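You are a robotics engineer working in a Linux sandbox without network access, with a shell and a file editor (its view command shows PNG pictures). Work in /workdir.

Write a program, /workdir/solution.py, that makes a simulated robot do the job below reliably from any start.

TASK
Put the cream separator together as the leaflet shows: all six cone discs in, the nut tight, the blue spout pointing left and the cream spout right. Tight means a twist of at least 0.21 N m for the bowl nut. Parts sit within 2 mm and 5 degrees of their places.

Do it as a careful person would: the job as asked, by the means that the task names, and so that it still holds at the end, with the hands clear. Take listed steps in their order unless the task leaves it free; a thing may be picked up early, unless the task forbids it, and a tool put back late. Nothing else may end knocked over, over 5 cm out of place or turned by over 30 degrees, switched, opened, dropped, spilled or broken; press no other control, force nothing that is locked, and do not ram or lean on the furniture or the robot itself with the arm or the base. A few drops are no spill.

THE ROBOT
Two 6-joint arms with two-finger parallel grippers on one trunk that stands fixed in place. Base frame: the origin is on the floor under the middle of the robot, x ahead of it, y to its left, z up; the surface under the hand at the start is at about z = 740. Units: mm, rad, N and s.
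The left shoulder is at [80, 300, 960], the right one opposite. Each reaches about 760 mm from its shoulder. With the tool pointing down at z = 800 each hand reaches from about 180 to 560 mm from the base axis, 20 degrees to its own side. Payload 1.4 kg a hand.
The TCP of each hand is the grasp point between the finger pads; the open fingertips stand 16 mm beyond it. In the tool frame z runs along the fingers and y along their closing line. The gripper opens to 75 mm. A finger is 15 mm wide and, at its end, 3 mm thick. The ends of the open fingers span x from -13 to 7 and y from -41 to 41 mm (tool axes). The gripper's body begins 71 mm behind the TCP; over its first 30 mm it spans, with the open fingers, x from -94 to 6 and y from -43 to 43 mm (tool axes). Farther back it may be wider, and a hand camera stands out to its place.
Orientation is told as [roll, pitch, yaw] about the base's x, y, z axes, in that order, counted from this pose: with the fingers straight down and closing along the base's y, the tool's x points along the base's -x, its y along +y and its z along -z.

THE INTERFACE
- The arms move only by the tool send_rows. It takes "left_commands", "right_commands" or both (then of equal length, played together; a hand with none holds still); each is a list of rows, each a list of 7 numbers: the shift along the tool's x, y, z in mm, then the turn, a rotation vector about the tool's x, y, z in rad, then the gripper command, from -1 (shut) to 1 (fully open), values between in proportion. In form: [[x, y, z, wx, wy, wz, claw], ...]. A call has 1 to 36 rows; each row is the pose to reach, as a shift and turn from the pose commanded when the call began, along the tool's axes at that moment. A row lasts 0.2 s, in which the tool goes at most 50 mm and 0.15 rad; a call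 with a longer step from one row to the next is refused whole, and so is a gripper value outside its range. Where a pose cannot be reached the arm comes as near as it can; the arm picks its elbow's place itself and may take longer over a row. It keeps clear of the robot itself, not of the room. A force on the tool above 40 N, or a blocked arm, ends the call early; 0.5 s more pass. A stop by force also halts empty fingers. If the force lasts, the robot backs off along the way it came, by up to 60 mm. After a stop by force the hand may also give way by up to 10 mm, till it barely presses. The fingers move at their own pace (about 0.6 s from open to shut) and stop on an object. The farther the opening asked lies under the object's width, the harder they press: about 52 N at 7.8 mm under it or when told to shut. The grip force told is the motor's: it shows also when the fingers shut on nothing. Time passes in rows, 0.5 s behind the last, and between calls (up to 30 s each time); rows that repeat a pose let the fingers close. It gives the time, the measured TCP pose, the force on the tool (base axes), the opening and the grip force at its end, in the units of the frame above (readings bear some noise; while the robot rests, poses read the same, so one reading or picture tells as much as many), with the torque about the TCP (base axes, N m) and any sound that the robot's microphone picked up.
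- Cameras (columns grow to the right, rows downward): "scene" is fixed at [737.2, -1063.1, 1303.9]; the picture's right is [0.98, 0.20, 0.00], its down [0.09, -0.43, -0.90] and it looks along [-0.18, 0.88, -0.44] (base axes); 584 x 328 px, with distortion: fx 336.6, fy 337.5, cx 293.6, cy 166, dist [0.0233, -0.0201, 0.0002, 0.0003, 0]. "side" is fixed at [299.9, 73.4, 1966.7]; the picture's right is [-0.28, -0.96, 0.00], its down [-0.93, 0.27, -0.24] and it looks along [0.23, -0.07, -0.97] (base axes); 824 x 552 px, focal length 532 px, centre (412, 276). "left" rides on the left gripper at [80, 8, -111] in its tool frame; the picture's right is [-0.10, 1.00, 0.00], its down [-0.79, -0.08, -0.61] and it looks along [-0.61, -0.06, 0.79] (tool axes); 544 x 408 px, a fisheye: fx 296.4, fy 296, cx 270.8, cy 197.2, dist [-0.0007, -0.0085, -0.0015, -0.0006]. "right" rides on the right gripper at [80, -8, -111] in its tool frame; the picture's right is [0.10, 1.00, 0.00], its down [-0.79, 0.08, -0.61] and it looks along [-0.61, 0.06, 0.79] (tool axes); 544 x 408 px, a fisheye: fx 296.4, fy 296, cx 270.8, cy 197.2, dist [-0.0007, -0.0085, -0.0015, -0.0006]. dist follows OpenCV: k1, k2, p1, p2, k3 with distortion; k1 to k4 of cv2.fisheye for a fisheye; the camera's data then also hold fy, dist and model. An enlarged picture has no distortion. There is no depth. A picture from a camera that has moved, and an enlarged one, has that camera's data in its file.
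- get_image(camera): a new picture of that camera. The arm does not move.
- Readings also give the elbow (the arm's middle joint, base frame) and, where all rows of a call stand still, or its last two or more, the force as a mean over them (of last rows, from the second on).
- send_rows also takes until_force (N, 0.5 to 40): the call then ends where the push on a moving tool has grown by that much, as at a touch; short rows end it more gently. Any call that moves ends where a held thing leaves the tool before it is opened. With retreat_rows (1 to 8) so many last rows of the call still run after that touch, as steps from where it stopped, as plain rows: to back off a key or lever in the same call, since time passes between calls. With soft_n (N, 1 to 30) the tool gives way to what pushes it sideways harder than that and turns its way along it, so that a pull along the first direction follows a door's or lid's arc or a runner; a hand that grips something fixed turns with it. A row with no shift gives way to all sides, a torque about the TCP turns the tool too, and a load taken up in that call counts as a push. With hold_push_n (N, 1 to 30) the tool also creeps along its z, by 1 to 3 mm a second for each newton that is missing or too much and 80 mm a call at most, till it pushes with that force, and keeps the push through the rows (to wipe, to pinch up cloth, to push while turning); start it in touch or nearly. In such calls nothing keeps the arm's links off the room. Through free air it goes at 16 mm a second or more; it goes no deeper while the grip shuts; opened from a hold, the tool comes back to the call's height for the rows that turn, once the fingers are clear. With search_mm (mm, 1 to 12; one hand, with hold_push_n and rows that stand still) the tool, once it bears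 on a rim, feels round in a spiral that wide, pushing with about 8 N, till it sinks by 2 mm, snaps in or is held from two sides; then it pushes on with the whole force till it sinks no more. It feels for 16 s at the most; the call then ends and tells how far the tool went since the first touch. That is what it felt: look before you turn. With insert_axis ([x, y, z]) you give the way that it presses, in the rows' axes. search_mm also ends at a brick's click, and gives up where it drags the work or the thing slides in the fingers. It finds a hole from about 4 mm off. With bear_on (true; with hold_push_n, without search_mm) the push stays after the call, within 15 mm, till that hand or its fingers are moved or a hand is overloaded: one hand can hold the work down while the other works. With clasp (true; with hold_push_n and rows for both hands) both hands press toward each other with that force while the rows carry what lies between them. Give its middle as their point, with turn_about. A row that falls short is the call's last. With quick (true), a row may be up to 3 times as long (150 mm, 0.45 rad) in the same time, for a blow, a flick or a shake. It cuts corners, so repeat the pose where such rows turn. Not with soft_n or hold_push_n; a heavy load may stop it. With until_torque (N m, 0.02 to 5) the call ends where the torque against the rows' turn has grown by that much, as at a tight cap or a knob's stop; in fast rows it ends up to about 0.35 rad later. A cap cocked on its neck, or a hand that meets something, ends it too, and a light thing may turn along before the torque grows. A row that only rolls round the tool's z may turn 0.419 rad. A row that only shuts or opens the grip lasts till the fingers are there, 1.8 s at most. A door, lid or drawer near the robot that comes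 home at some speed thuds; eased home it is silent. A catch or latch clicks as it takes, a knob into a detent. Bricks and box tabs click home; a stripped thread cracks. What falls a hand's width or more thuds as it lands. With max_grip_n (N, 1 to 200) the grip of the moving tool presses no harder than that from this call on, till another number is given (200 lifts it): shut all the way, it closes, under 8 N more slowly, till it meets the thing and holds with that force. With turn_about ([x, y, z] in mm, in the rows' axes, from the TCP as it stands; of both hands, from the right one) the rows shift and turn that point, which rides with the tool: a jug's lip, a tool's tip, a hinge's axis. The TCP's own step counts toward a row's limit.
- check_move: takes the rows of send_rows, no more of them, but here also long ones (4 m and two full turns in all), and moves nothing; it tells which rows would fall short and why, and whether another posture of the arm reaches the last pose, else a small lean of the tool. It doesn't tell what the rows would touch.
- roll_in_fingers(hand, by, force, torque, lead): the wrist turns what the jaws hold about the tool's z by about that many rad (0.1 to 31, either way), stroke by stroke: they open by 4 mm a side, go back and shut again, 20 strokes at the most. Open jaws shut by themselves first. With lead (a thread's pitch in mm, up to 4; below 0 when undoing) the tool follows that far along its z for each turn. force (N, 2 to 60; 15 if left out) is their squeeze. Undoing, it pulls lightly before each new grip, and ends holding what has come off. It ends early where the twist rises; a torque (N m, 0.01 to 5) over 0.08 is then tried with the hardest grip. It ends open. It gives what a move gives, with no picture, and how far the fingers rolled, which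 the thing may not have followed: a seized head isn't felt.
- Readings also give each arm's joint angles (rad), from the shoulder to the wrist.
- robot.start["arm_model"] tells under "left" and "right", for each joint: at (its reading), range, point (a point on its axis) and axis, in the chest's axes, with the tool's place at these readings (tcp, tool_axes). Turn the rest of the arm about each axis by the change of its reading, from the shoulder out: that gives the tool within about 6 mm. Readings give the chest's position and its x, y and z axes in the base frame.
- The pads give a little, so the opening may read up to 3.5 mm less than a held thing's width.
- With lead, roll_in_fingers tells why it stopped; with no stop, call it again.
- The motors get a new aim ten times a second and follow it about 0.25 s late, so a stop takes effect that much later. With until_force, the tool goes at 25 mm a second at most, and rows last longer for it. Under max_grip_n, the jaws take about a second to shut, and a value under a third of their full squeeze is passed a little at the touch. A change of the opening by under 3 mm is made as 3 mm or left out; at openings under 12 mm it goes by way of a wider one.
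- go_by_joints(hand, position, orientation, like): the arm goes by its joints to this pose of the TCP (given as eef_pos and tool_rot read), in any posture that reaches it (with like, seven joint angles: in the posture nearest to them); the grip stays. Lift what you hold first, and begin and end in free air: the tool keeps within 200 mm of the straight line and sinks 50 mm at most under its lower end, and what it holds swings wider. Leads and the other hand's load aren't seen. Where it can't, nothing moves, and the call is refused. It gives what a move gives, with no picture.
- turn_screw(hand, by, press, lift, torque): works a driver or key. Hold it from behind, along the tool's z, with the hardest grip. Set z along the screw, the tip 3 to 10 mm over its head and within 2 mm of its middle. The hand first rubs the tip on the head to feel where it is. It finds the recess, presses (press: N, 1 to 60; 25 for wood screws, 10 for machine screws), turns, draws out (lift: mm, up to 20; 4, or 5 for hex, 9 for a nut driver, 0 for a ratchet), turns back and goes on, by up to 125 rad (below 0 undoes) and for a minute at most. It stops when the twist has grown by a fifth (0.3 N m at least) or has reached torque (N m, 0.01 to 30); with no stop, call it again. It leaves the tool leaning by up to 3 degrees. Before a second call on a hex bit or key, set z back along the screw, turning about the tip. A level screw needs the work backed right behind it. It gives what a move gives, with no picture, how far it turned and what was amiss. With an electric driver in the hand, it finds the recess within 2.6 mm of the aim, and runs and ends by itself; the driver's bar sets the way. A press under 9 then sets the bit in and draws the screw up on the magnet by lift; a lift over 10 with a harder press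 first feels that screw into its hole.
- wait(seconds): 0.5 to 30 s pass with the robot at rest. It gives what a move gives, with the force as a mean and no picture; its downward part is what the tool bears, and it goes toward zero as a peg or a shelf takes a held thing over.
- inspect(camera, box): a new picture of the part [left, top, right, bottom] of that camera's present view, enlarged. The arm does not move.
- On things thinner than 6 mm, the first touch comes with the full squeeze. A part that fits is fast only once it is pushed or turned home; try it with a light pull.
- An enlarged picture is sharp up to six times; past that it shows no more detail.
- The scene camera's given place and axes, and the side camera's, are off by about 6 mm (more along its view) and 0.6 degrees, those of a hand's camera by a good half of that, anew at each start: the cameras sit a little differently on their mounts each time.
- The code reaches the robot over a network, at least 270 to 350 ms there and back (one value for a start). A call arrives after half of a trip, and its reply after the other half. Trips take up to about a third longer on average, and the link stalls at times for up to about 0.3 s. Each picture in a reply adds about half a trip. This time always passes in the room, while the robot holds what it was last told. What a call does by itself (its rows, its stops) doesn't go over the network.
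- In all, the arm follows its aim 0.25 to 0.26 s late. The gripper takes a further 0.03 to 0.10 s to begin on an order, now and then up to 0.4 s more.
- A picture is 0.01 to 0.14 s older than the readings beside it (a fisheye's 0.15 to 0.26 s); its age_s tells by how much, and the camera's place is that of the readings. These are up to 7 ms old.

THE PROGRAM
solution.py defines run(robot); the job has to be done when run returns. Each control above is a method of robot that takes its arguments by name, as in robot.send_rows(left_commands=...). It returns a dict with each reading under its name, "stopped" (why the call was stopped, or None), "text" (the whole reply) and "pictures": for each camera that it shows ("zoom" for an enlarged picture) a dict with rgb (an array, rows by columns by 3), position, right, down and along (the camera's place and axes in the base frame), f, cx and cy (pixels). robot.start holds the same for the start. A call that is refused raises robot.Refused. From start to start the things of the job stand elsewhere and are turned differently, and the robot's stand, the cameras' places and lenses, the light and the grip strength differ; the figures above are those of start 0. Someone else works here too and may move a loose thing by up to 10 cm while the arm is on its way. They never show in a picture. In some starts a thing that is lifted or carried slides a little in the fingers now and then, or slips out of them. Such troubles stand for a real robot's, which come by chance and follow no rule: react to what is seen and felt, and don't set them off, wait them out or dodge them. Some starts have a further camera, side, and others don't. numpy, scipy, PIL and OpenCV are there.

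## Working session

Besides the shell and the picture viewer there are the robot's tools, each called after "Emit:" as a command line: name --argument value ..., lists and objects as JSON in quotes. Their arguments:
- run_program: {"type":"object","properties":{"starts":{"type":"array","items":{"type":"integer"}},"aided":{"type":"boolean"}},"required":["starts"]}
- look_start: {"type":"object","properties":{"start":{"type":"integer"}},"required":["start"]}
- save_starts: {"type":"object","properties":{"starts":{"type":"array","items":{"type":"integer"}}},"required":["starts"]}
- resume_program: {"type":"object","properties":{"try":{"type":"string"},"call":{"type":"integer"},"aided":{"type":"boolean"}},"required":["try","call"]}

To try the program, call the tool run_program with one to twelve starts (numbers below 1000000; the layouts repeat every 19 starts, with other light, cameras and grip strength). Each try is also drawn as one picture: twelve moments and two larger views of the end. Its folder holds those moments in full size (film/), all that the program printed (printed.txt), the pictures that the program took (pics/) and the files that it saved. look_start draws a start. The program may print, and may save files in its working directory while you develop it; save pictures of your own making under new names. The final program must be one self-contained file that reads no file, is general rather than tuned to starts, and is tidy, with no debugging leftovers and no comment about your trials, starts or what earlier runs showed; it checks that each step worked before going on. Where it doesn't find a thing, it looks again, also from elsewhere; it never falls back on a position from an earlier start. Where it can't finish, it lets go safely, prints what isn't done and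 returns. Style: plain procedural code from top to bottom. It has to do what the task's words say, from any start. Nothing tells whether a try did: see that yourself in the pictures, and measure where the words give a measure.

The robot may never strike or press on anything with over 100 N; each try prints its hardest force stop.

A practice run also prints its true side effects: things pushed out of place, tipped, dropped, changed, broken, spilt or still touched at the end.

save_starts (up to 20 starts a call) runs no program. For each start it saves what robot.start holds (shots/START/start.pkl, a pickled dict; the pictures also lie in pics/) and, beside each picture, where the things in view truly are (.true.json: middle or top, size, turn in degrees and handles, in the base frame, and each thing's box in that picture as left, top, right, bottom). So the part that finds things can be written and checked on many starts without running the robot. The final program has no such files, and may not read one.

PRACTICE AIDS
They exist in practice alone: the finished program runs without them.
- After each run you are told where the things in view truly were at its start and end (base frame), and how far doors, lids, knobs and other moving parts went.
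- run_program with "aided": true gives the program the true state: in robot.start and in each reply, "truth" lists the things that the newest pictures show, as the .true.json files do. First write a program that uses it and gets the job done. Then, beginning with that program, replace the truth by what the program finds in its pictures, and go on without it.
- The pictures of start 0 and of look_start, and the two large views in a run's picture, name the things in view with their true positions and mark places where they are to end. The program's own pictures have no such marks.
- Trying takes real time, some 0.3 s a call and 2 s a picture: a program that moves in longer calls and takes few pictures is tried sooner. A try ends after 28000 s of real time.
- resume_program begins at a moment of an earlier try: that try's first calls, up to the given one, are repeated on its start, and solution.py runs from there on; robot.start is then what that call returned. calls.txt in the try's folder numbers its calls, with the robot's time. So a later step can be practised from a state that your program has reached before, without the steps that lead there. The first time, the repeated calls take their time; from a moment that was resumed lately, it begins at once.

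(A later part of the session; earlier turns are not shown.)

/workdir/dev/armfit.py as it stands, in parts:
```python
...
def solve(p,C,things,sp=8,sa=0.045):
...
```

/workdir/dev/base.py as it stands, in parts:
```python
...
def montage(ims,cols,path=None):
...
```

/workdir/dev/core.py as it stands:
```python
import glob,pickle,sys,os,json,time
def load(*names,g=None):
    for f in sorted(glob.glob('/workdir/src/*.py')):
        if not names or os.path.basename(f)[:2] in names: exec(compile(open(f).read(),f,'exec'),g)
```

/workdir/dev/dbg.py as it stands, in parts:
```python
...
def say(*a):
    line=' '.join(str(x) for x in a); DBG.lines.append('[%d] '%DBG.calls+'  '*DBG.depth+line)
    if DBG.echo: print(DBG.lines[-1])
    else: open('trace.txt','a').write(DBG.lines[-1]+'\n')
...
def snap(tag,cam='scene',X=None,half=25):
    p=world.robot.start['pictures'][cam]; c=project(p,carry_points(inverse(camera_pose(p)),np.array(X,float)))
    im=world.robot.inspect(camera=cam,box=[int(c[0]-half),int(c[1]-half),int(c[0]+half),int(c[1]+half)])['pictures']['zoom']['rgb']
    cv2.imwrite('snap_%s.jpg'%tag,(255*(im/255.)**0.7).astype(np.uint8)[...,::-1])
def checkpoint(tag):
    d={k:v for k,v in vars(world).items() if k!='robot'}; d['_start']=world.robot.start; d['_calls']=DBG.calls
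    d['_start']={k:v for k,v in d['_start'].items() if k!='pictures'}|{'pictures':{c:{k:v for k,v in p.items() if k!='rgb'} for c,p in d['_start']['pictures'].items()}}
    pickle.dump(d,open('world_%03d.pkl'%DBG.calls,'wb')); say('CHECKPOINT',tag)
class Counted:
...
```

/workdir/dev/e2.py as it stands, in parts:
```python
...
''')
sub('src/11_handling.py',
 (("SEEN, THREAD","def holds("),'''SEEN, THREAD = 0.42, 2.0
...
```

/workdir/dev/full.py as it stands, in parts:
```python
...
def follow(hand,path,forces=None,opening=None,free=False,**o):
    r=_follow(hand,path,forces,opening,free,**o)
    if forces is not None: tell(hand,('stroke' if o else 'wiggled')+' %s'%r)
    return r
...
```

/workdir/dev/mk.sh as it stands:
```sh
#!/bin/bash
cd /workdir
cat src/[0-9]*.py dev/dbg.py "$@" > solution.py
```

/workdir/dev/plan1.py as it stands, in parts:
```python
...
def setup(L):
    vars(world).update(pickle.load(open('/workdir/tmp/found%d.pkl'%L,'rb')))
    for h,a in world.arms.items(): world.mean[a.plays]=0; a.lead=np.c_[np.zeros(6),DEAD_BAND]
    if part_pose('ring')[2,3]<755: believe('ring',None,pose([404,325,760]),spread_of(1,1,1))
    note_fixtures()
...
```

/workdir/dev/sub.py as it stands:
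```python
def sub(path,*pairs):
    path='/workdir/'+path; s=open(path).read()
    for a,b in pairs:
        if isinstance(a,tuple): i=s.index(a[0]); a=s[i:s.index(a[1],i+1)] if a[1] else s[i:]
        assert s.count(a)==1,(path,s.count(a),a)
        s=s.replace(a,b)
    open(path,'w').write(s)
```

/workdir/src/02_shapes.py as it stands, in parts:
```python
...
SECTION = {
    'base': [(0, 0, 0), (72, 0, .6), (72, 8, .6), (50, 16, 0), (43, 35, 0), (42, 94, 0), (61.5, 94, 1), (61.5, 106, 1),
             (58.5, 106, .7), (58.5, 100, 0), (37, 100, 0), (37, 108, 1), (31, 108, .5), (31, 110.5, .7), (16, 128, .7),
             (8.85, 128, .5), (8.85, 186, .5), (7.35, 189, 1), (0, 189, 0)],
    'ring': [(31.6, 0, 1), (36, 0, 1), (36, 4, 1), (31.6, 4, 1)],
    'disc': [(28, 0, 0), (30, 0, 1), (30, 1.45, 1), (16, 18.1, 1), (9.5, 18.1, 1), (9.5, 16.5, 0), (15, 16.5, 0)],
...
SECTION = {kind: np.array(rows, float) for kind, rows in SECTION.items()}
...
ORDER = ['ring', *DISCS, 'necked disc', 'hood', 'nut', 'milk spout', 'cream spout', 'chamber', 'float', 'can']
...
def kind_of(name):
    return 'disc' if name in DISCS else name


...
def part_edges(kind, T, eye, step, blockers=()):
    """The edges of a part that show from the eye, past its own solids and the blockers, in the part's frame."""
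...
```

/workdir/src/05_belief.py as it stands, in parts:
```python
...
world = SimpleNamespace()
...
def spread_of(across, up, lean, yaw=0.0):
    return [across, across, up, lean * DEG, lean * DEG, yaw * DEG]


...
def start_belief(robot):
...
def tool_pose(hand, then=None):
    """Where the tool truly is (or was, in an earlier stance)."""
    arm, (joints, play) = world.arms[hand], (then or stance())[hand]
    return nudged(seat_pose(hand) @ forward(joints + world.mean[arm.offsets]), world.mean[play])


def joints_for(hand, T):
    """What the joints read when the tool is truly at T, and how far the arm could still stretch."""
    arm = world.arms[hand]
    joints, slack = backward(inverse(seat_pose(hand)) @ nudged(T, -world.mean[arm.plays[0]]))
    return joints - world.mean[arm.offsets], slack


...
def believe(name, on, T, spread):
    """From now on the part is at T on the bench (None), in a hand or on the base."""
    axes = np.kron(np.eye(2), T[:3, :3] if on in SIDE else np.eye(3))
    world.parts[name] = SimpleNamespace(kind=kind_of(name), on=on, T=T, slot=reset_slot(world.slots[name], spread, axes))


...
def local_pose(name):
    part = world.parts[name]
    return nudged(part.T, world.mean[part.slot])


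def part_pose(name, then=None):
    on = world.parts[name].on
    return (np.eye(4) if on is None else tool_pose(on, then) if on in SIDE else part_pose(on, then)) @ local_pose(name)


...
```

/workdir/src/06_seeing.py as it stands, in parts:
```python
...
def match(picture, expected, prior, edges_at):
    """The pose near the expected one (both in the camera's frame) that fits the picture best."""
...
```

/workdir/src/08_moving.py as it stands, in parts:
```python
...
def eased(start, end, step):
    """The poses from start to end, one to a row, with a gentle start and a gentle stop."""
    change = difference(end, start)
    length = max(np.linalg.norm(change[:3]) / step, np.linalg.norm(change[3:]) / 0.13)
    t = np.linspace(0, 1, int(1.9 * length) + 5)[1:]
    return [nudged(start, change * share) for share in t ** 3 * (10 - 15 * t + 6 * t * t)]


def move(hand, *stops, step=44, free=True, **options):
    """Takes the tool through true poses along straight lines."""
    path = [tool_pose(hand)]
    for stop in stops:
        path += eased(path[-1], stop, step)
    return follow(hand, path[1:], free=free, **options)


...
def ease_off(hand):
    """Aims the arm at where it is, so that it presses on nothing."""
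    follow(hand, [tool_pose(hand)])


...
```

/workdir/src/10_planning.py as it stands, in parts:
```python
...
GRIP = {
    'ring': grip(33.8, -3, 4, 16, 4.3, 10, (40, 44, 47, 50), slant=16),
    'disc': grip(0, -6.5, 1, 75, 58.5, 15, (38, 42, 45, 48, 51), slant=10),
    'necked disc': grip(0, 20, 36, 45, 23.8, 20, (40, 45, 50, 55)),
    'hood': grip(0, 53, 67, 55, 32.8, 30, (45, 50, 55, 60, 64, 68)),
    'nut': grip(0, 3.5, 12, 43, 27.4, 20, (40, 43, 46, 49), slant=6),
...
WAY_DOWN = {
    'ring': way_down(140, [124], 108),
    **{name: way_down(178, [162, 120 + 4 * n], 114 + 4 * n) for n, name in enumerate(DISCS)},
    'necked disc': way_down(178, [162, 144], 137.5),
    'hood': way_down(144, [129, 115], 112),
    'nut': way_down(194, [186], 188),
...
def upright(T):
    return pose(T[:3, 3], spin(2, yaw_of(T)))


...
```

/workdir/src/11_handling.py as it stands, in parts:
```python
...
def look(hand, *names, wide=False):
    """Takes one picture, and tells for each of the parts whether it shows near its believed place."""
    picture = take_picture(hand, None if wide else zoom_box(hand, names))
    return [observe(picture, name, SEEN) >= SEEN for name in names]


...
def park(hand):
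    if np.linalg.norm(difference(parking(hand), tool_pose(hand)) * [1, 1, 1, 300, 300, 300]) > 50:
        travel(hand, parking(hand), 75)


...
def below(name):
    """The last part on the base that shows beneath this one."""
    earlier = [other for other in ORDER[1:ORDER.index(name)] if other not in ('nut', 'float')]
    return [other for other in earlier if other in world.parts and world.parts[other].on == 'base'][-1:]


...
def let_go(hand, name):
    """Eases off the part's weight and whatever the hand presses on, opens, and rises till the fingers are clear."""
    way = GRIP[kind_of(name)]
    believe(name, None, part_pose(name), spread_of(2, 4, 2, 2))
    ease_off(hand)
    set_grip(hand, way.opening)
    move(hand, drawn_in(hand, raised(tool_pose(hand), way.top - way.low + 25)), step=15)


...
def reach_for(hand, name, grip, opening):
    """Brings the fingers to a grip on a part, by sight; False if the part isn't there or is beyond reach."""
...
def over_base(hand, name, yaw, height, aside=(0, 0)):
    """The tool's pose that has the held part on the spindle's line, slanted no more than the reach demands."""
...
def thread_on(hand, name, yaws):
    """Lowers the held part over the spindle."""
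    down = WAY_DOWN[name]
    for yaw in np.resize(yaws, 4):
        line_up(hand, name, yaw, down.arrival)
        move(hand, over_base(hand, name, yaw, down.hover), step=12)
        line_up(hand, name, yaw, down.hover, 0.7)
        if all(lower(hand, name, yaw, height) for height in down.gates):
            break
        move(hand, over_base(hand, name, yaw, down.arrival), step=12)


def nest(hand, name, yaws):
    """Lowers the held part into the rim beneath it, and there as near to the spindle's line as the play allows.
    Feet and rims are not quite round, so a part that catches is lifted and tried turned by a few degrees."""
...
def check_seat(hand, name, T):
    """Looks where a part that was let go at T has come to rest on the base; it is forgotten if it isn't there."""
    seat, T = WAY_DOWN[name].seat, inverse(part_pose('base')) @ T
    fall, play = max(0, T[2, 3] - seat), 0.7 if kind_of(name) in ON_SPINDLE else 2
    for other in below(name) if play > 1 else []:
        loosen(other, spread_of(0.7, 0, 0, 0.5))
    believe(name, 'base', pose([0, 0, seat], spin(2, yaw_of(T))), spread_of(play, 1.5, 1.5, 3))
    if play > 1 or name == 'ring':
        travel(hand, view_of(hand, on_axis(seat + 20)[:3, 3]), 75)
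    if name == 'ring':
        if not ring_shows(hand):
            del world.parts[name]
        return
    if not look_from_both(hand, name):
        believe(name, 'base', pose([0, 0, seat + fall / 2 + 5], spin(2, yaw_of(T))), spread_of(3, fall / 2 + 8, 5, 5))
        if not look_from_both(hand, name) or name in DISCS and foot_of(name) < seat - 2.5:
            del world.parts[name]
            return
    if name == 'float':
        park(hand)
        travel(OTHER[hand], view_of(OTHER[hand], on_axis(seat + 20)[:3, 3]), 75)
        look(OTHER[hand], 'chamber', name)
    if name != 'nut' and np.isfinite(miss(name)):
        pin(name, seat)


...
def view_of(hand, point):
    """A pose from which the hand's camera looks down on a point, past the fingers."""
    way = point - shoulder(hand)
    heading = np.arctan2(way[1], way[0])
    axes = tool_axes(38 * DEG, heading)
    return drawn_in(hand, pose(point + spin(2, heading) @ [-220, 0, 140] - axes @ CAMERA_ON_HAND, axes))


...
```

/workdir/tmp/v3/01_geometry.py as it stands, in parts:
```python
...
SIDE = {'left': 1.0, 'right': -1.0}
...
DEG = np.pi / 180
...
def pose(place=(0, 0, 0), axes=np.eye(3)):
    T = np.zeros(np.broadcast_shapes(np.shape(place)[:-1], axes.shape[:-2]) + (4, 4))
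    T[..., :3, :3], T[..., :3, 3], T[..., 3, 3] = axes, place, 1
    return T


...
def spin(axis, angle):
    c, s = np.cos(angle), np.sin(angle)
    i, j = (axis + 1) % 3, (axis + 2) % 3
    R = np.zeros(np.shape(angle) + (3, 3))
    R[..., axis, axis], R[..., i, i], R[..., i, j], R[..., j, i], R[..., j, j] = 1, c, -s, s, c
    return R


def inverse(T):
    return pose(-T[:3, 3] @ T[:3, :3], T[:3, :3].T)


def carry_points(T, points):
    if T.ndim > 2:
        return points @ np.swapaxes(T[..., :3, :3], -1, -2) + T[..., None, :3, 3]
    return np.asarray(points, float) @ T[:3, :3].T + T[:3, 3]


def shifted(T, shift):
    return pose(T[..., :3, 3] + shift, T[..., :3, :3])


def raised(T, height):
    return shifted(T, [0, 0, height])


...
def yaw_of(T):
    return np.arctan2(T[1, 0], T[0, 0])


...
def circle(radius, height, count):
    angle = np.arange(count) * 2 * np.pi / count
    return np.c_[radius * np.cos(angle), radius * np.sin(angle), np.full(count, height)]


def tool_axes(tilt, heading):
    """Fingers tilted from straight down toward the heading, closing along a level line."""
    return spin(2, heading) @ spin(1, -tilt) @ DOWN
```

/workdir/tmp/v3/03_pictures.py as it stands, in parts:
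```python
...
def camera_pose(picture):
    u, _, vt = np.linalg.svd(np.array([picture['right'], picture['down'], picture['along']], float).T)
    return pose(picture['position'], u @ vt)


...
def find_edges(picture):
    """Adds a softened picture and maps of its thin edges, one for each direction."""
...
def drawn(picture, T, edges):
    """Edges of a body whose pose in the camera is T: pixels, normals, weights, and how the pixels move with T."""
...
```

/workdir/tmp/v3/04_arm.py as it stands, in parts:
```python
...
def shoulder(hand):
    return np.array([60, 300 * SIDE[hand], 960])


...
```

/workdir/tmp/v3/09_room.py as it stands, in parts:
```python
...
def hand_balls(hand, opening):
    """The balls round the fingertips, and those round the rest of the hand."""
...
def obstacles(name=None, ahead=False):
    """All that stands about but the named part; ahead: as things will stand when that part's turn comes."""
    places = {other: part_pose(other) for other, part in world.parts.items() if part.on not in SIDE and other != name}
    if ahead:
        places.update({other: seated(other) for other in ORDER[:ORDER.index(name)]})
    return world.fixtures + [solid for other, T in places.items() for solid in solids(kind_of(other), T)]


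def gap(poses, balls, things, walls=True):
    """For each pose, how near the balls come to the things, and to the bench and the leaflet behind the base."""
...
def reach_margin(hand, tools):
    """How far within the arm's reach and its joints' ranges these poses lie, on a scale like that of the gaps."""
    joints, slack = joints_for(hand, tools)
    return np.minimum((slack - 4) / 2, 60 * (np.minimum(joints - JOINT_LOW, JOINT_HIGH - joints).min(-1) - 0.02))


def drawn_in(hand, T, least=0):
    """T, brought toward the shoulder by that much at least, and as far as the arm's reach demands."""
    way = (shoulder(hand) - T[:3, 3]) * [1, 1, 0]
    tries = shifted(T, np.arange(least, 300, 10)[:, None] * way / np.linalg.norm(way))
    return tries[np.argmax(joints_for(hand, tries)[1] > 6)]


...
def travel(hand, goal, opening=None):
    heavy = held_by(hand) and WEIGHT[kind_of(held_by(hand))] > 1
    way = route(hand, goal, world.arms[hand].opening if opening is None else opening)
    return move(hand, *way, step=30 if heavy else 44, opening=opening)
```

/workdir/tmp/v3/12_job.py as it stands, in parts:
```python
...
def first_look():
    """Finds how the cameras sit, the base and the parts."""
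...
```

```bash
cd /workdir; cat > dev/fl2.py <<'E'
import sys,json,glob,pickle
src=''.join(open(f).read() for f in sorted(glob.glob('/workdir/src/[0-9]*.py'))); exec(src)
np.set_printoptions(precision=2,suppress=True)
def load(n,d='/workdir/runs/038_start55/pics/'):
    p=json.load(open(d+'%d_zoom.json'%n)); p['rgb']=cv2.imread(d+'%d_zoom.png'%n)[...,::-1].copy()
    p['free']=np.zeros(p['rgb'].shape[:2],bool); p['free'][4:-4,4:-4]=True; find_edges(p); return p
def fit(p,kind,T,spread,blockers=(),axes=np.eye(3)):
    A=np.kron(np.eye(2),axes); prior=A@np.diag(np.square(spread))@A.T
    e=lambda T,px:part_edges(kind,T,np.zeros(3),px*np.linalg.norm(T[:3,3])/p['f'],blockers)
    return match(p,T,prior,e)+(e,)
ends=[1114,1149,1183,1217,1253,1293]
C=[]
for e in ends:
    row=[]
    for n in (e-6,e-2):
        p=load(n); T=inverse(camera_pose(p))@pose([595,-200,912])
        Tc,_,f,_=fit(p,'chamber',T,[12,12,12,.04,.04,.04]); Tc,_,f,_=fit(p,'chamber',Tc,[2,2,2,.02,.02,.02])
        # keep the chamber frame's yaw along the base's x
        W=camera_pose(p)@Tc; Tc=Tc@pose(axes=spin(2,-yaw_of(W)))
        row.append((p,Tc,f))
    C.append(row)
def trial(sec,show=False):
    SECTION['float']=np.array(sec,float); out=[]; ims=[]
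    for row in C:
        r=[]
        for p,Tc,f in row:
            T,I,f,e=fit(p,'float',Tc@pose([0,0,26]),[2,2,.01,.001,.001,.001],[('chamber',Tc)],Tc[:3,:3])
            eye=inverse(Tc)[:2,3]; u=-eye/np.linalg.norm(eye); x=(inverse(Tc)@T)[:2,3]; r.append((x,u,f))
            im=p['rgb'].copy(); px=drawn(p,T,e(T,3))[0]; c=px.mean(0).astype(int)
            im=cv2.resize(im,None,fx=3,fy=3,interpolation=cv2.INTER_CUBIC)
            for q in px: cv2.circle(im,(int((q[0]*3+1)*8),int((q[1]*3+1)*8)),6,(0,255,0),-1,cv2.LINE_AA,3)
            ims.append(cv2.getRectSubPix(im,(340,230),(float(c[0]*3),float(c[1]*3)))[::-1,::-1])
        N=np.array([[-u[1],u[0]] for _,u,_ in r]); X=np.linalg.solve(N,[n@x for n,(x,_,_) in zip(N,r)])
        out.append([*X,*[(x-X)@u for x,u,_ in r],*[f for _,_,f in r]])
    out=np.array(out)
    if show:
        print(out); sys.path.insert(0,'/workdir/dev'); from base import montage; montage(ims[:8],4,'/workdir/tmp/a.png')
    print('along bias',out[:,2:4].mean(0),'sd',out[:,2:4].std(0),'fit',out[:,4:].mean(0))
trial(SECTION['float'].tolist())
for r,top,d in ((28.5,24.3,1),(28.5,24.0,1.2),(28.5,24.7,1.2)):
    trial([(0,.7,0),(r,.7,1),(r,8.5,1),(5.9,12,.5),(5.9,top-d,1),(5.9-d,top,1),(0,top,0)],show=top==24.3)
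E
python dev/fl2.py
```

```text
Traceback (most recent call last):
  File "/workdir/dev/fl2.py", line 16, in <module>
    p=load(n); T=inverse(camera_pose(p))@pose([595,-200,912])
  File "/workdir/dev/fl2.py", line 5, in load
    p=json.load(open(d+'%d_zoom.json'%n)); p['rgb']=cv2.imread(d+'%d_zoom.png'%n)[...,::-1].copy()
                ~~~~^^^^^^^^^^^^^^^^^^^^
FileNotFoundError: [Errno 2] No such file or directory: '/workdir/runs/038_start55/pics/1112_zoom.json'
```

View /workdir/tmp/a.png

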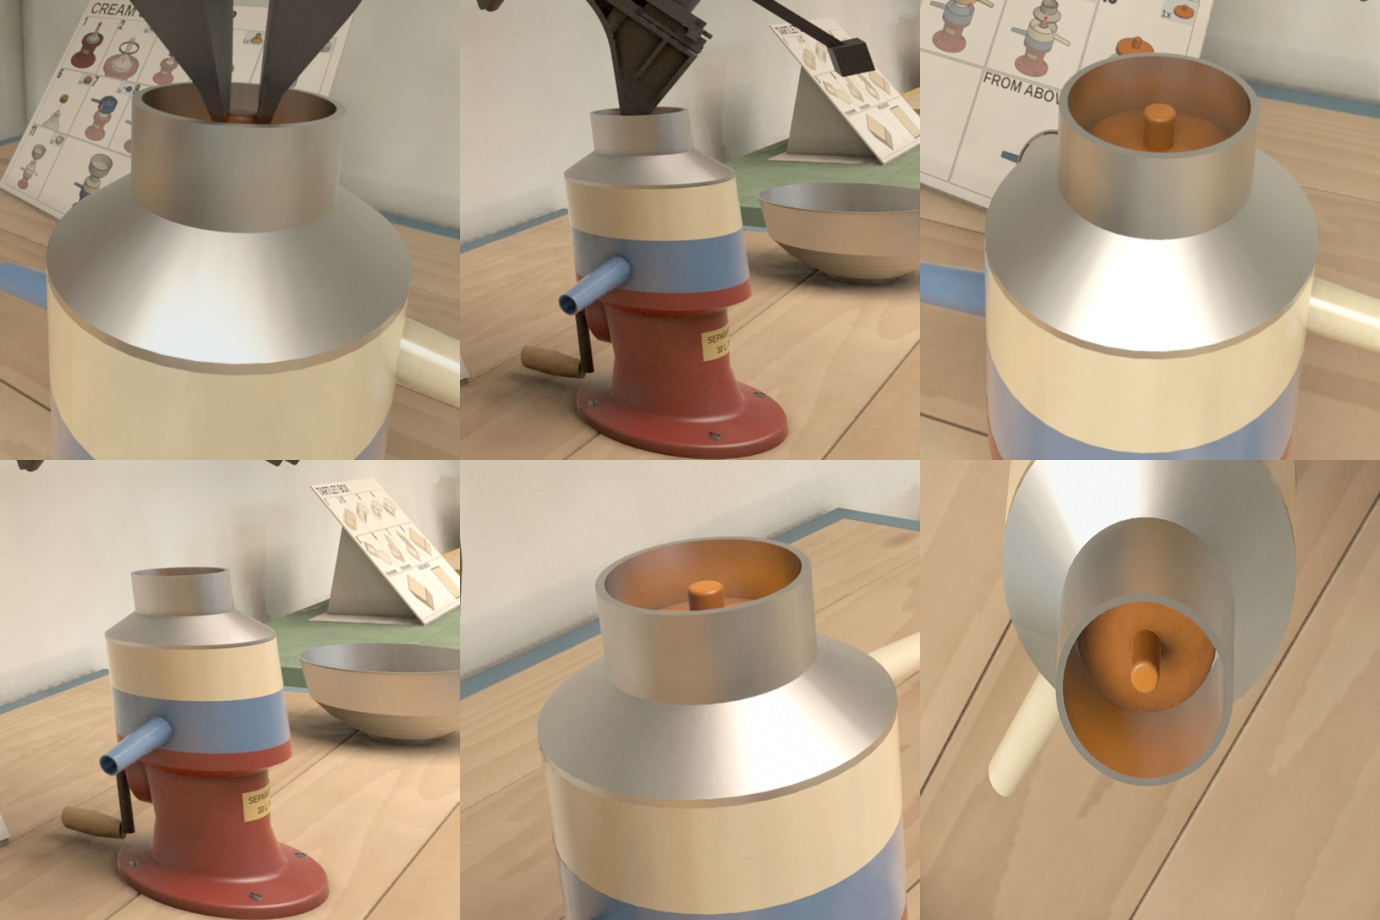

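```bash
cd /workdir; sed -i 's/^ends=.*/ends=[1113,1149,1183,1217,1253,1293]/' dev/fl2.py; python dev/fl2.py
```

```text
along bias [-0.15  0.34] sd [0.09 0.05] fit [0.73 0.79]
[[-0.72 -0.37  0.56  1.34  0.58  0.68]
 [ 0.03 -0.96  0.74  1.15  0.58  0.7 ]
 [-0.1  -0.13  0.95  1.33  0.72  0.69]
 [ 0.14  0.27  0.7   1.21  0.62  0.69]
 [ 0.1  -0.69  0.73  1.3   0.59  0.67]
 [ 0.14 -0.34  0.76  1.37  0.6   0.68]]
along bias [0.74 1.28] sd [0.11 0.08] fit [0.61 0.69]
along bias [0.55 0.99] sd [0.2  0.08] fit [0.52 0.53]
along bias [0.66 1.06] sd [0.1  0.07] fit [0.66 0.72]
```

```bash
cd /workdir/dev; cat > /tmp/e.py <<'E'
from sub import sub
sub('src/11_handling.py',
('''    """Eases off the part's weight and whatever the hand presses on, opens, and rises till the fingers are clear."""
    way = GRIP[kind_of(name)]
    believe(name, None, part_pose(name), spread_of(2, 4, 2, 2))
    ease_off(hand)
''','''    """Opens, and rises till the fingers are clear of the part."""
    way = GRIP[kind_of(name)]
    believe(name, None, part_pose(name), spread_of(2, 4, 2, 2))
'''),
('''        move(hand, over_base(hand, name, yaw, down.arrival), step=12)


def nest''','''        move(hand, over_base(hand, name, yaw, down.arrival), step=12)
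    ease_off(hand)


def nest'''),
('''spread_of(play, 1.5, 1.5, 3))''','''spread_of(play, unsure, unsure, 3))'''),
('''    for other in below(name) if play > 1 else []:''','''    unsure = 0.2 if name == 'float' else 1.5
    for other in below(name) if play > 1 else []:'''))
E
python /tmp/e.py 2>&1 || PYTHONPATH=. python /tmp/e.py; cat >> full.py <<'E'
_pin=pin
def pin(n,h):
    a=local_pose(n); _pin(n,h)
    if world.parts[n].on=='base' and ORDER.index(n)>9: say('PIN',n,a[:3,3]-[0,0,h],a[:2,2]/DEG,'>',local_pose(n)[:2,3])
E
cat lay.py | head -40; cat plan2.py
```

```text
Traceback (most recent call last):
  File "/tmp/e.py", line 1, in <module>
    from sub import sub
ModuleNotFoundError: No module named 'sub'
from core import *; load('01','02','03','04','05','06','07','08',g=globals())
exec(open('/workdir/dev/dbg.py').read())
from base import truth, STARTS
def layout(L):
    seen=[]
    for s in STARTS:
        if s%19!=L: continue
        for k,T,t in true_things(truth(s)):
            if not any(k==k2 and np.linalg.norm(T[:3,3]-T2[:3,3])<25 for k2,T2 in seen): seen.append((k,T))
    return seen
def board(L):
    for s in STARTS:
        if s%19==L:
            for t in truth(s):
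                if t['name']=='peg board': return t
if __name__=='__main__':
    for L in range(19):
        seen=layout(L); r=lambda T:'%d/%d'%(np.hypot(T[0,3]-60,T[1,3]-300),np.hypot(T[0,3]-60,T[1,3]+300))
        print(L,len(seen),' '.join('%s(%d,%d%s)%s'%(k[:5],T[0,3],T[1,3],',y%d'%(yaw_of(T)/DEG) if 'spout' in k else '',r(T)) for k,T in sorted(seen,key=lambda a:a[0]) if k!='disc'))
        print('      discs',' '.join(r(T) for k,T in seen if k=='disc'))
    print({t['name'] for s in STARTS for t in truth(s)})
from plan1 import *
for a in sys.argv[1:]:
    L,name,*dx=a.split(':'); setup(int(L)); t0=time.time()
    for o in ORDER[:min(10,ORDER.index(name))]: believe(o,'base',pose([0,0,WAY_DOWN[o].seat]),spread_of(1,1,1))
    if dx: believe(name,None,shifted(part_pose(name),[float(dx[0]),0,0]),spread_of(1,1,1))
    s=a
    for k in range(4):
        p=plan_drawing(name,45)
        if p is None: s+=' NONE'; break
        G=upright(part_pose(name))@p.grip; tip=carry_points(p.grip,[1,0,15]); j,sl=joints_for(p.hand,G)
        s+=' | %s roll%.0f open%.0f tip r%.0f z%.0f slack%.0f'%(desc(p,upright(part_pose(name))),j[5]/DEG,p.opening,np.hypot(*tip[:2]),tip[2],sl)
        believe(name,None,shifted(part_pose(name),p.way*0.9),spread_of(1,1,1)); q=plan(name)
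        if q: s+=' then '+desc(q,upright(part_pose(name)))+(' ->%s'%q.spot[:2,3] if q.spot is not None else ''); break
    print('%.0fs'%(time.time()-t0),s,flush=True)
```

```bash
cd /workdir/dev; grep -c "unsure" ../src/11_handling.py; python lay.py | grep -A1 -E "^(3|11) "; cat plan1.py | head -30; python plan2.py 11:hood 3:hood; ls ../shots/11/pics
```

```text
2
3 15 can(661,-392)916/608 chamb(711,-96)761/682 cream(499,-100,y-97)594/482 float(461,-381)790/409 hood(747,32)737/763 milk (640,280,y87)580/820 necke(518,106)497/612 nut(437,22)468/495 ring(409,363)354/749
      discs 356/676 379/606 418/543 444/800 445/731 463/668
--
11 15 can(678,-501)1011/649 chamb(706,-243)843/648 cream(436,-243,y-89)660/380 float(486,-553)953/495 hood(751,-44)771/736 milk (647,105,y95)618/713 necke(496,72)492/573 nut(425,-55)509/439 ring(428,343)370/740
      discs 363/662 376/586 410/513 459/782 452/709 464/638
from core import *; load(g=globals())
exec(open('/workdir/dev/dbg.py').read())
DBG.echo=True
def setup(L):
    vars(world).update(pickle.load(open('/workdir/tmp/found%d.pkl'%L,'rb')))
    for h,a in world.arms.items(): world.mean[a.plays]=0; a.lead=np.c_[np.zeros(6),DEAD_BAND]
    if part_pose('ring')[2,3]<755: believe('ring',None,pose([404,325,760]),spread_of(1,1,1))
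    note_fixtures()
def desc(p,T):
    G=T@p.grip; return '%s t%d h%d c%.1f'%(p.hand[0].upper(),round(np.arccos(-G[2,2])/DEG),round(np.arctan2(G[1,2],G[0,2])/DEG),p.cost)
if __name__=='__main__':
  for L in map(int,sys.argv[1:]):
    setup(L); out=[]; t0=time.time()
    for name in ORDER[:10]+['chamber','float','can']+ORDER[10:]:
        early=name in ORDER[12:] and world.parts['milk spout'].on is None; s=name[:5]+('*' if early else ':')
        for k in range(4):
            p=plan(name)
            if p is None:
                s+=' NONE'; T=upright(part_pose(name)); k=kind_of(name); tools=T@grips_of(k,True)
                for h in SIDE:
                    sl=joints_for(h,tools)[1]; tips,rest=hand_balls(h,GRIP[k].opening); ok=gap(tools,rest,obstacles(name))>4
                    s+=' %s slack %.0f free %.0f'%(h[0],sl.max(),np.where(ok,sl,-999).max())
                break
            s+=' '+desc(p,upright(part_pose(name)))
            if p.spot is None: break
            s+=' ->(%d,%d)'%tuple(p.spot[:2,3]); believe(name,None,p.spot,spread_of(1,1,1))
        if not early: believe(name,'base',pose([0,0,WAY_DOWN[name].seat],spin(2,POINTING.get(name,0.))),spread_of(1,1,1))
        if 'NONE' in s or '->' in s or p.cost>4.6: out.append(s)
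    print(L,'%.0fs'%(time.time()-t0),' | '.join(out),flush=True)
0s 11:hood NONE
0s 3:hood | L t68 h-40 c4.3 roll12 open55 tip r2 z62 slack11 then L t64 h-40 c1.5
000_left.json
000_left.png
000_left.true.json
000_right.json
000_right.png
000_right.true.json
000_scene.json
000_scene.png
000_scene.true.json
000_side.json
000_side.png
000_side.true.json
```

View /workdir/shots/11/pics/000_scene.png

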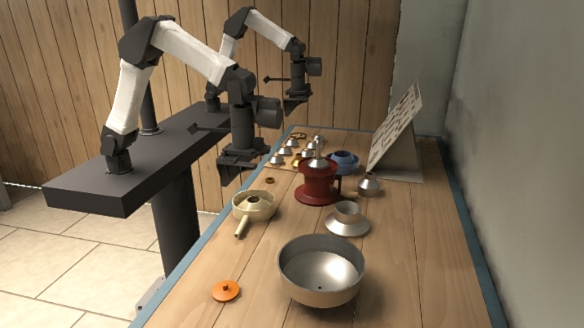

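```bash
cd /workdir/dev; cat > h11.py <<'E'
from plan1 import *
setup(11); name='hood'
for o in ORDER[:8]: believe(o,'base',pose([0,0,WAY_DOWN[o].seat]),spread_of(1,1,1))
T=upright(part_pose(name)); things=obstacles(name); print(T[:3,3],part_pose('base')[:3,3],part_pose('milk spout')[:3,3])
for hand in SIDE:
  u=(T[:3,3]-shoulder(hand))*[1,1,0]; u/=np.linalg.norm(u); res=[]
  for opening in (0,):
    tips,rest=hand_balls(hand,opening)
    for tilt in range(55,90,3):
      for roll in range(-110,111,10):
        heads=np.arange(-70,71,3)*DEG; axes=spin(2,heads)@tool_axes(tilt*DEG,0)@spin(2,roll*DEG)
        P=carry_points(pose(axes=axes),tips[:,:3]); low=(P[...,2]-tips[:,3]).argmin(1); c=P[np.arange(len(P)),low]-[0,0,1.5]
        tools=pose(T[:3,3]+[0,0,67]-13*u-c,axes); j,sl=joints_for(hand,tools)
        g=gap(tools,rest,things); ok=(reach_margin(hand,tools)>0)&(g>3)
        for k in np.flatnonzero(ok): res.append((min(sl[k]-4,g[k]-3),tilt,roll,heads[k]/DEG,sl[k],g[k],tips[low[k],2]))
  res.sort(reverse=True); print(hand,len(res)); print(np.array(res[:12]))
E
python h11.py
```

```text
[751.8 -43.8 741.1] [ 596.6 -100.4  740.7] [651.2 107.3 738.8]
left 12
[[  3.2  79.   80.  -55.    7.2  10.   14. ]
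 [  3.1  76.   90.  -52.    7.1   6.7  14. ]
 [  2.1  76.   80.  -55.    6.1  10.   14. ]
 [  2.   79.   80.  -52.    9.7   5.   14. ]
 [  1.9  79.   70.  -55.    5.9  10.   14. ]
 [  1.6  73.   90.  -52.    5.6   7.2  14. ]
 [  1.   76.   80.  -52.    8.6   4.   14. ]
 [  0.5  79.   70.  -52.    8.5   3.5  14. ]
 [  0.3  76.   90.  -55.    4.3  12.7  14. ]
 [  0.3  70.  100.  -49.    4.3   3.5  14. ]
 [  0.2  76.   70.  -55.    4.2   8.3  14. ]
 [  0.   79.   80.  -58.    4.   10.   14. ]]
right 0
[]
```

```bash
cd /workdir; cat > dev/y7.py <<'E'
def run(robot):
    robot=Counted(robot); start_belief(robot); first_look(); checkpoint('looked'); name='hood'; hand='left'
    def tr(tag):
        r=world.robot.get_image(camera='scene'); t=[t for t in r['truth'] if 'hood' in t['name']][0]; print(tag,t['centre'],t['tilt'],'tcp',tool_pose(hand)[:3,3],world.arms[hand].force)
    for press in (2,4):
        T=upright(part_pose(name)); things=obstacles(name); tips,rest=hand_balls(hand,0)
        u=(T[:3,3]-shoulder(hand))*[1,1,0]; u/=np.linalg.norm(u); res=[]
        for tilt in range(64,83,3):
          for roll in range(50,111,10):
            heads=np.arange(-70,0,2)*DEG; axes=spin(2,heads)@tool_axes(tilt*DEG,0)@spin(2,roll*DEG)
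            P=carry_points(pose(axes=axes),tips[:,:3]); low=(P[...,2]-tips[:,3]).argmin(1); c=P[np.arange(len(P)),low]-[0,0,1.5]
            tools=pose(T[:3,3]+[0,0,67]-12*u-c,axes); j,sl=joints_for(hand,tools); g=gap(tools,rest,things)
            for k in np.flatnonzero(reach_margin(hand,tools)>-1): res.append((min(sl[k]-2,g[k]-3),tilt,roll,heads[k]/DEG,sl[k],g[k],tools[k]))
        best=max(res,key=lambda r:r[0]); print(np.array(best[:-1])); grip=inverse(T)@best[-1]
        if not reach_for(hand,name,grip,0): print('no reach'); break
        tr('on'); snap('on%d'%press,X=T[:3,3]+[0,0,60],half=30)
        start=tool_pose(hand); path=[start]*6+eased(start,shifted(start,-25*u),4)
        follow(hand,path,np.minimum(1,np.arange(len(path))/4)[:,None]*[0,0,-press]); tr('drawn'); snap('dr%d'%press,X=T[:3,3]+[0,0,60],half=30)
        move(hand,drawn_in(hand,raised(tool_pose(hand),30)),step=8); tr('off')
        believe(name,None,T,spread_of(14,.5,.3,12)); travel(hand,view_of(hand,part_pose(name)[:3,3]+[0,0,50]),75); look(hand,name,wide=True)
    park(hand); hand='right'; travel(hand,pose([600,-400,900],tool_axes(80*DEG,0)),75)
    for z in range(850,795,-9):
        move(hand,pose([600,-400,z],tool_axes(80*DEG,0)),step=8,free=False); T=tool_pose(hand); print(z,T[2,3],'cam',carry_points(T,[108,0,-106])[2],world.arms[hand].force)
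E
dev/mk.sh dev/full.py dev/y7.py
```

```text
(no output)
```

Emit:
run_program --starts '[30]' --aided true

```text
start 30: the program ran to its end; ended at 92 s after 27 calls; force stops 0; side effects: sep can is still touched; picture: runs/039_start30/film.png
truly, at the start (base frame, mm): sealing ring middle [428.0, 343.0, 762.0], turned -95.0 degrees; cone disc middle [421.0, 255.0, 769.0], turned -95.0 degrees; cone disc middle [413.0, 168.0, 769.0], turned -95.0 degrees; cone disc middle [406.0, 80.0, 769.0], turned -95.0 degrees; cone disc middle [518.0, 335.0, 769.0], turned -95.0 degrees; cone disc middle [510.0, 248.0, 769.0], turned -95.0 degrees; cone disc middle [503.0, 160.0, 769.0], turned -95.0 degrees; necked disc middle [496.0, 72.0, 778.0], turned -95.0 degrees; bowl hood middle [751.0, -44.0, 773.0], turned -176.0 degrees; milk spout middle [644.0, 142.0, 770.0], turned 95.0 degrees; cream spout middle [437.0, -280.0, 761.0], turned -89.0 degrees; float chamber middle [706.0, -243.0, 768.0], turned -47.0 degrees; float middle [486.0, -553.0, 752.0], turned -176.0 degrees; milk can middle [678.0, -501.0, 783.0], turned 140.0 degrees; bowl nut middle [425.0, -55.0, 746.0], turned -134.0 degrees; peg board middle [462.0, 208.0, 760.0], turned -95.0 degrees
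truly, at the end (base frame, mm): sealing ring middle [428.0, 343.0, 762.0], turned -95.0 degrees; cone disc middle [421.0, 255.0, 769.0], turned -95.0 degrees; cone disc middle [413.0, 168.0, 769.0], turned -95.0 degrees; cone disc middle [406.0, 80.0, 769.0], turned -95.0 degrees; cone disc middle [518.0, 335.0, 769.0], turned -95.0 degrees; cone disc middle [510.0, 248.0, 769.0], turned -95.0 degrees; cone disc middle [503.0, 160.0, 769.0], turned -95.0 degrees; necked disc middle [496.0, 72.0, 778.0], turned -95.0 degrees; bowl hood middle [751.0, -44.0, 773.0], turned -176.0 degrees; milk spout middle [644.0, 142.0, 770.0], turned 95.0 degrees; cream spout middle [437.0, -280.0, 761.0], turned -89.0 degrees; float chamber middle [706.0, -243.0, 768.0], turned -47.0 degrees; float middle [486.0, -553.0, 752.0], turned -176.0 degrees; milk can middle [679.0, -504.0, 783.0], turned 141.0 degrees; bowl nut middle [425.0, -55.0, 746.0], turned -134.0 degrees; separator crank middle [686.0, -100.0, 769.0], turned to -0.0 degrees (shut 0.0, open 360.0)
truly, parts that move: separator crank turns from 0 (shut) to 360 (open) degrees: -0 at the start, -0 to -0 on the way, -0 at the end
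[ 35.   64.   50.  -50.  288.8  38. ]
no reach
850 851.9545007676568 cam 763.4712232653137 [-1.8  0.   1.9]
841 842.7012963739522 cam 753.8386849574109 [ 0.2 -0.5  1.2]
832 832.8269472810437 cam 744.2151112476693 [-1.8 -0.6  1.5]
823 824.573721198337 cam 736.5894671505049 [-2.  -0.1  1.8]
814 821.2597360874562 cam 731.7745254694769 [-3.1  0.2  5.9]
805 822.054707597164 cam 731.2581418303231 [-6.1  1.  12.7]
796 825.970297482023 cam 731.3588102315383 [-10.3   2.2  18.8]
```

```bash
cd /workdir; cut -c1-170 runs/039_start30/trace.txt | head; cat src/07*.py; cat > /tmp/w.py <<'E'
import sys; sys.path.insert(0,'/workdir/dev')
from core import *; load(g=globals())
import glob
vars(world).update(pickle.load(open(glob.glob('/workdir/runs/039_start30/world*')[0],'rb')))
print({n:part_pose(n)[:3,3].round().tolist() for n in world.parts})
E
cd dev; python /tmp/w.py
```

```text
[0] > first_look
[16]   > find_missing (..,..,..,..)
[16] < first_look True
[16] missing ['ring']
[16] CHECKPOINT looked
[16] route l [(403, 350, 894)] gap 38 (ends 38 38) reach -0.7
[18] see#1 l w hood fit 0.45 OK at [428.  347.1 735.7] axis [-0.3 -0.2] inno [-1.  -7.4 -1. ]
# ---------------------------------------------------------------- finding the parts

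GRID_STEP, TILE = 5.0, 20
GRID = np.stack(np.meshgrid(np.arange(300, 900, GRID_STEP), np.arange(-800, 700, GRID_STEP), indexing='ij'), -1)
BOARD_TOP, PEG_REST = TABLE + 8, TABLE + 20
ON_BOARD = ['necked disc', 'ring', *DISCS]
BY_SIZE = ['can', 'cream spout', 'milk spout', 'chamber', 'hood', 'float', *ON_BOARD, 'nut']

# Brightness, redness and blueness against the bench's wood, as logarithms.
STEEL, BRASS = (-0.18, -0.09, 0.09), (-0.43, 0.13, -0.54)
COLOUR = {'ring': (-0.7, 0.04, -0.04), 'necked disc': BRASS, 'nut': BRASS, 'milk spout': (-0.42, -0.31, 0.41),
          'cream spout': (0.21, -0.08, -0.02), 'float': (-0.03, 0.36, -0.67)}


def pixels_of(picture, points):
    """Whole pixels of points in the camera's frame; those outside the view land on its masked border."""
    pixels = project(picture, points) * (points[..., 2:] > 5) + 0.5
    return np.clip(pixels, 0, np.array(picture['free'].shape[::-1]) - 1).astype(np.int32)


def ground_point(picture, pixel, height):
    """Where the line of sight through a pixel of a wide picture meets a level plane."""
    off = (np.array(pixel) - [picture['cx'], picture['cy']]) / picture['f']
    angle, eye = np.linalg.norm(off) + 1e-9, eye_pose(picture)
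    sight = eye[:3, :3] @ np.r_[off * np.sin(angle) / angle, np.cos(angle)]
    return eye[:3, 3] + sight * (height - eye[2, 3]) / min(sight[2], -1e-3)


def unclaimed(picture):
    """The pixels that neither the hand nor a known part covers."""
    free, back = np.ones(picture['free'].shape, np.uint8), inverse(eye_pose(picture))
    for name, part in world.parts.items():
        for shape, T in solids(part.kind, back @ part_pose(name, picture['stance'])):
            rings = [carry_points(T, circle(r, z, 16)) for r, z, _ in SECTION[shape]]
            if min(ring[:, 2].min() for ring in rings) > 5:
                for pair in zip(rings, rings[1:]):
                    outline = np.clip(project(picture, np.vstack(pair)), -5000, 5000).round().astype(np.int32)
                    cv2.fillConvexPoly(free, cv2.convexHull(outline), 0)
    return picture['free'] & (cv2.erode(free, np.ones((7, 7), np.uint8)) > 0)


def outline_scores(picture, free, T, edges, offsets):
    """For a body at T, shifted by each of the offsets: how well its edges show, and the share of them in view."""
    back = inverse(eye_pose(picture))
    points, directions = carry_points(back @ T, edges[0]), edges[1] @ (back @ T)[:3, :3].T
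    along = project(picture, points + 0.05 * directions) - project(picture, points)
    direction = np.round(np.arctan2(-along[:, 0], along[:, 1]) * BINS / np.pi).astype(np.int32) % BINS
    x, y = np.moveaxis(pixels_of(picture, (points + (offsets @ back[:3, :3].T)[:, None]).astype(np.float32)), -1, 0)
    nearness = min(1, 450 / np.linalg.norm(carry_points(back, T[:3, 3]))) ** 2
    shown, weights = free[y, x], nearness * edges[2] / (edges[2].sum() + 2)
    return np.array([(edge_level(picture, 2)[1][direction, y + 1, x + 1] * shown) @ weights, shown @ weights])


def scan(pictures, kind, rest):
    """How well the outline of a part in its resting pose shows in the pictures, for each place on the bench."""
    total = np.zeros((2, *GRID.shape[:2]))
    offsets = np.pad((GRID[:TILE, :TILE] - GRID[:TILE, :TILE].mean((0, 1))).reshape(-1, 2), ((0, 0), (0, 1)))
    for picture in pictures:
        eye, free, found = eye_pose(picture), unclaimed(picture), np.zeros_like(total)
        for i, j in np.ndindex(len(GRID) // TILE, GRID.shape[1] // TILE):
            rows, columns = slice(i * TILE, (i + 1) * TILE), slice(j * TILE, (j + 1) * TILE)
            T = shifted(rest, [*GRID[rows, columns].mean((0, 1)), 0])
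            middle = carry_points(inverse(eye), T[:3, 3])
            distance = np.linalg.norm(middle)
            if middle[2] > 0.4 * distance and distance < 850:
                edges = turned_edges(kind, carry_points(inverse(T), eye[:3, 3]), 7 * distance / picture['f'])
                found[:, rows, columns] = outline_scores(picture, free, T, edges, offsets).reshape(2, TILE, TILE)
        total += found + [cv2.dilate(layer, np.ones((3, 3))) for layer in found]
    return total[0] / (total[1] + 0.8)


def colour_of(picture, name):
    """A part's colour against the bench's wood; None if it is hidden."""
    back = inverse(eye_pose(picture))
    T, section = back @ part_pose(name, picture['stance']), SECTION[kind_of(name)]
    points = np.vstack([circle(r, z, 16) for r, z, _ in (section + np.roll(section, -1, 0)) / 2])
    points = points + 0.004 * (inverse(T)[:3, 3] - points)
    points = carry_points(T, points[~hidden(points, inverse(T)[:3, 3], section)])
    for shape, place in blockers_of(name, picture):
        local = inverse(back @ place)
        points = points[~hidden(carry_points(local, points), local[:3, 3], SECTION[shape])]
    bench = carry_points(back, np.insert(GRID[20:90:4, 40:260:4].reshape(-1, 2), 2, TABLE, 1))
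    colours = []
    for x, y in (pixels_of(picture, points).T, pixels_of(picture, bench).T):
        if picture['free'][y, x].sum() < 10:
            return None
        colours.append(np.log(np.median(picture['rgb'][y, x][picture['free'][y, x]], 0) + 3))
    red, green, blue = colours[0] - colours[1]
    return np.array([green, red - green, blue - green])


def has_its_colour(pictures, name):
    colours = [c for c in (colour_of(picture, name) for picture in pictures) if c is not None]
    return bool(colours) and (np.abs(np.median(colours, 0) - COLOUR.get(name, STEEL)) < [0.55, 0.2, 0.3]).all()


def tube_yaw(pictures, name):
    """The way a spout's tube points, judged by its outline in the pictures."""
    yaws, scores = np.arange(0, 360, 2) * DEG, []
    eyes = [eye_pose(picture)[:3, 3] for picture in pictures]
    for T in part_pose(name) @ pose(axes=spin(2, yaws)):
        sums = np.zeros(2)
        for picture, eye in zip(pictures, eyes):
            points, directions, weights = turned_edges('tube', carry_points(inverse(T @ TUBE), eye), 6)
            weights *= ~hidden(carry_points(TUBE, points), carry_points(inverse(T), eye), SECTION[name])
            sums += outline_scores(picture, picture['free'], T @ TUBE, (points, directions, weights), np.zeros((1, 3)))[:, 0]
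        scores.append(sums[0] / (sums[1] + 0.5))
    return yaws[np.argmax(scores)]


def apart(kind, places, name=None):
    """Whether a part of this kind at these places would stand apart from the other known parts."""
    return np.all([np.linalg.norm(places - part_pose(other)[:2, 3], axis=-1) > RADIUS[kind] + RADIUS[part.kind] - 25
                   for other, part in world.parts.items() if other != name], 0)


def borne_out(pictures, name):
    """Whether a part shows clearly at its believed place; if not, it is forgotten and nothing is learnt."""
    kept = world.mean.copy(), world.cov.copy()
    place = part_pose(name)[:3, 3]
    nearest = sorted(pictures, key=lambda picture: np.linalg.norm(eye_pose(picture)[:3, 3] - place))
    fits = sorted(observe(picture, name) for picture in nearest)
    if fits[-1] > 0.56 and fits[-2] > 0.45 and apart(kind_of(name), part_pose(name)[:2, 3], name):
        return True
    world.mean, world.cov = kept
    del world.parts[name]
    return False


def find_base(pictures):
    """Looks for the separator's red base."""
    patches = []
    for picture in pictures:
        red, green, blue = np.moveaxis(cv2.blur(picture['rgb'], (3, 3)) + 3.0, -1, 0)
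        mask = picture['free'] & (red > 1.9 * green) & (blue > 0.62 * green)
        _, _, sizes, middles = cv2.connectedComponentsWithStats(mask.astype(np.uint8))
        for size, middle in zip(sizes[1:, 4], middles[1:]):
            place = ground_point(picture, middle, TABLE + 45)
            if size > 250 and 350 < place[0] < 900 and abs(place[1]) < 500:
                patches.append((size, *place[:2]))
    places = np.array(sorted(patches, reverse=True)).reshape(-1, 3)[:, 1:]
    for place in [np.median(places[:5], 0), *places[:4]] if len(places) else []:
        believe('base', None, pose([*place, TABLE]), spread_of(30, 0.5, 0.2))
        if borne_out(pictures, 'base'):
            return True
    return False


def find_parts(pictures, names):
    """Looks all over the bench for these parts, which are of one kind."""
    kind, names = kind_of(names[0]), list(names)
    for height in (PEG_REST, TABLE, BOARD_TOP) if names[0] in ON_BOARD else (TABLE, BOARD_TOP):
        scores = scan(pictures, kind, pose([0, 0, height])) * apart(kind, GRID)
        for _ in range(len(names) + 5):
            best = np.unravel_index(np.argmax(scores), scores.shape)
            if scores[best] < 0.08:
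                break
            scores[np.linalg.norm(GRID - GRID[best], axis=2) < 0.5 * RADIUS[kind] + 10] = 0
            name, T = names[0], pose([*GRID[best], height])
            believe(name, None, T, spread_of(4, 0.5, 0.3))
            if not has_its_colour(pictures, name):
                del world.parts[name]
                continue
            if kind.endswith('spout'):
                believe(name, None, T @ pose(axes=spin(2, tube_yaw(pictures, name))), spread_of(4, 0.5, 0.3, 3))
            if borne_out(pictures, name):
                names.pop(0)
                if not names:
                    return


def find_missing(pictures):
    for kind in dict.fromkeys(map(kind_of, BY_SIZE)):
        names = [name for name in BY_SIZE if kind_of(name) == kind and name not in world.parts]
        if names:
            find_parts(pictures, names)


{'base': [596.0, -99.0, 741.0], 'can': [679.0, -501.0, 740.0], 'cream spout': [437.0, -242.0, 739.0], 'milk spout': [649.0, 107.0, 739.0], 'chamber': [711.0, -241.0, 740.0], 'hood': [424.0, 346.0, 740.0], 'float': [487.0, -554.0, 740.0], 'necked disc': [496.0, 75.0, 760.0], 'disc 1': [406.0, 82.0, 760.0], 'disc 2': [413.0, 170.0, 760.0], 'disc 3': [420.0, 258.0, 760.0], 'disc 4': [504.0, 163.0, 760.0], 'disc 5': [511.0, 251.0, 760.0], 'disc 6': [518.0, 339.0, 760.0], 'nut': [425.0, -54.0, 740.0]}
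```

```bash
cd /workdir; ls dev tmp | tr '\n' ' '; grep -l "found%d" dev/*.py; ls runs/039_start30 runs/039_start30/pics | tr '\n' ' '; ls runs/*/*.pkl | grep -v world_ | sed 's/_start[0-9]*//' | sort | uniq -c
```

```text
dev: armfit.py armreg.py armreg2.py base.py bias.py calib.py canfit.py col.py core.py dbg.py det1.py det2.py det3.py det4.py e1.py e2.py e3.py fing.py fl2.py floatfit.py fr.py full.py h11.py kin.py lag.py lag2.py lay.py match.py meas1.py meas2.py meas3.py mk.sh mv.py mv2.py mv3.py mv4.py off1.py off2.py off3.py over.txt plan1.py plan2.py res.py s1.py s2.py sagfit.py shape.py show.py sub.py t1.py t2.py t3.py top.py tube.py up.py wall.py watch.py x0.py x1.py x2.py x3.py x4.py x5.py x6.py x7.py x8.py x9.py y1.py y2.py y3.py y4.py y5.py y6.py y7.py  tmp: a.png arm0.pkl arm4.pkl arm9.pkl b.png c.png cols0.pkl cols1.pkl d.png d0.txt d1.txt fing.pkl found0.pkl found1.pkl found10.pkl found11.pkl found12.pkl found13.pkl found14.pkl found15.pkl found16.pkl found17.pkl found18.pkl found2.pkl found3.pkl found4.pkl found5.pkl found6.pkl found7.pkl found8.pkl found9.pkl home0.npy home1.npy m_left.png m_right.png m_scene.png m_side.png n.txt o.pkl o0.txt o1.txt v1 v2 v3 dev/det3.py
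dev/plan1.py
runs/039_start30: calls.txt film film.png pics printed.txt see_001.jpg solution.py trace.txt world_016.pkl  runs/039_start30/pics: 000_left.json 000_left.png 000_right.json 000_right.png 000_scene.json 000_scene.png 000_side.json 000_side.png 005_left.json 005_left.png 008_left.json 008_left.png 010_left.json 010_left.png 014_right.json 014_right.png 017_right.json 017_right.png 019_right.json 019_right.png 024_left.json 024_left.png       1 runs/008/log.pkl
      1 runs/009/log.pkl
      3 runs/010/log.pkl
      2 runs/013/log.pkl
      1 runs/018/log.pkl
      1 runs/019/log.pkl
      1 runs/023/log.pkl
     12 runs/025/log.pkl
     12 runs/025/survey.pkl
      7 runs/026/log.pkl
      7 runs/026/survey.pkl
      8 runs/030/moves.pkl
      1 runs/031/log.pkl
      1 runs/034/float.pkl
      1 runs/038/side.pkl
```

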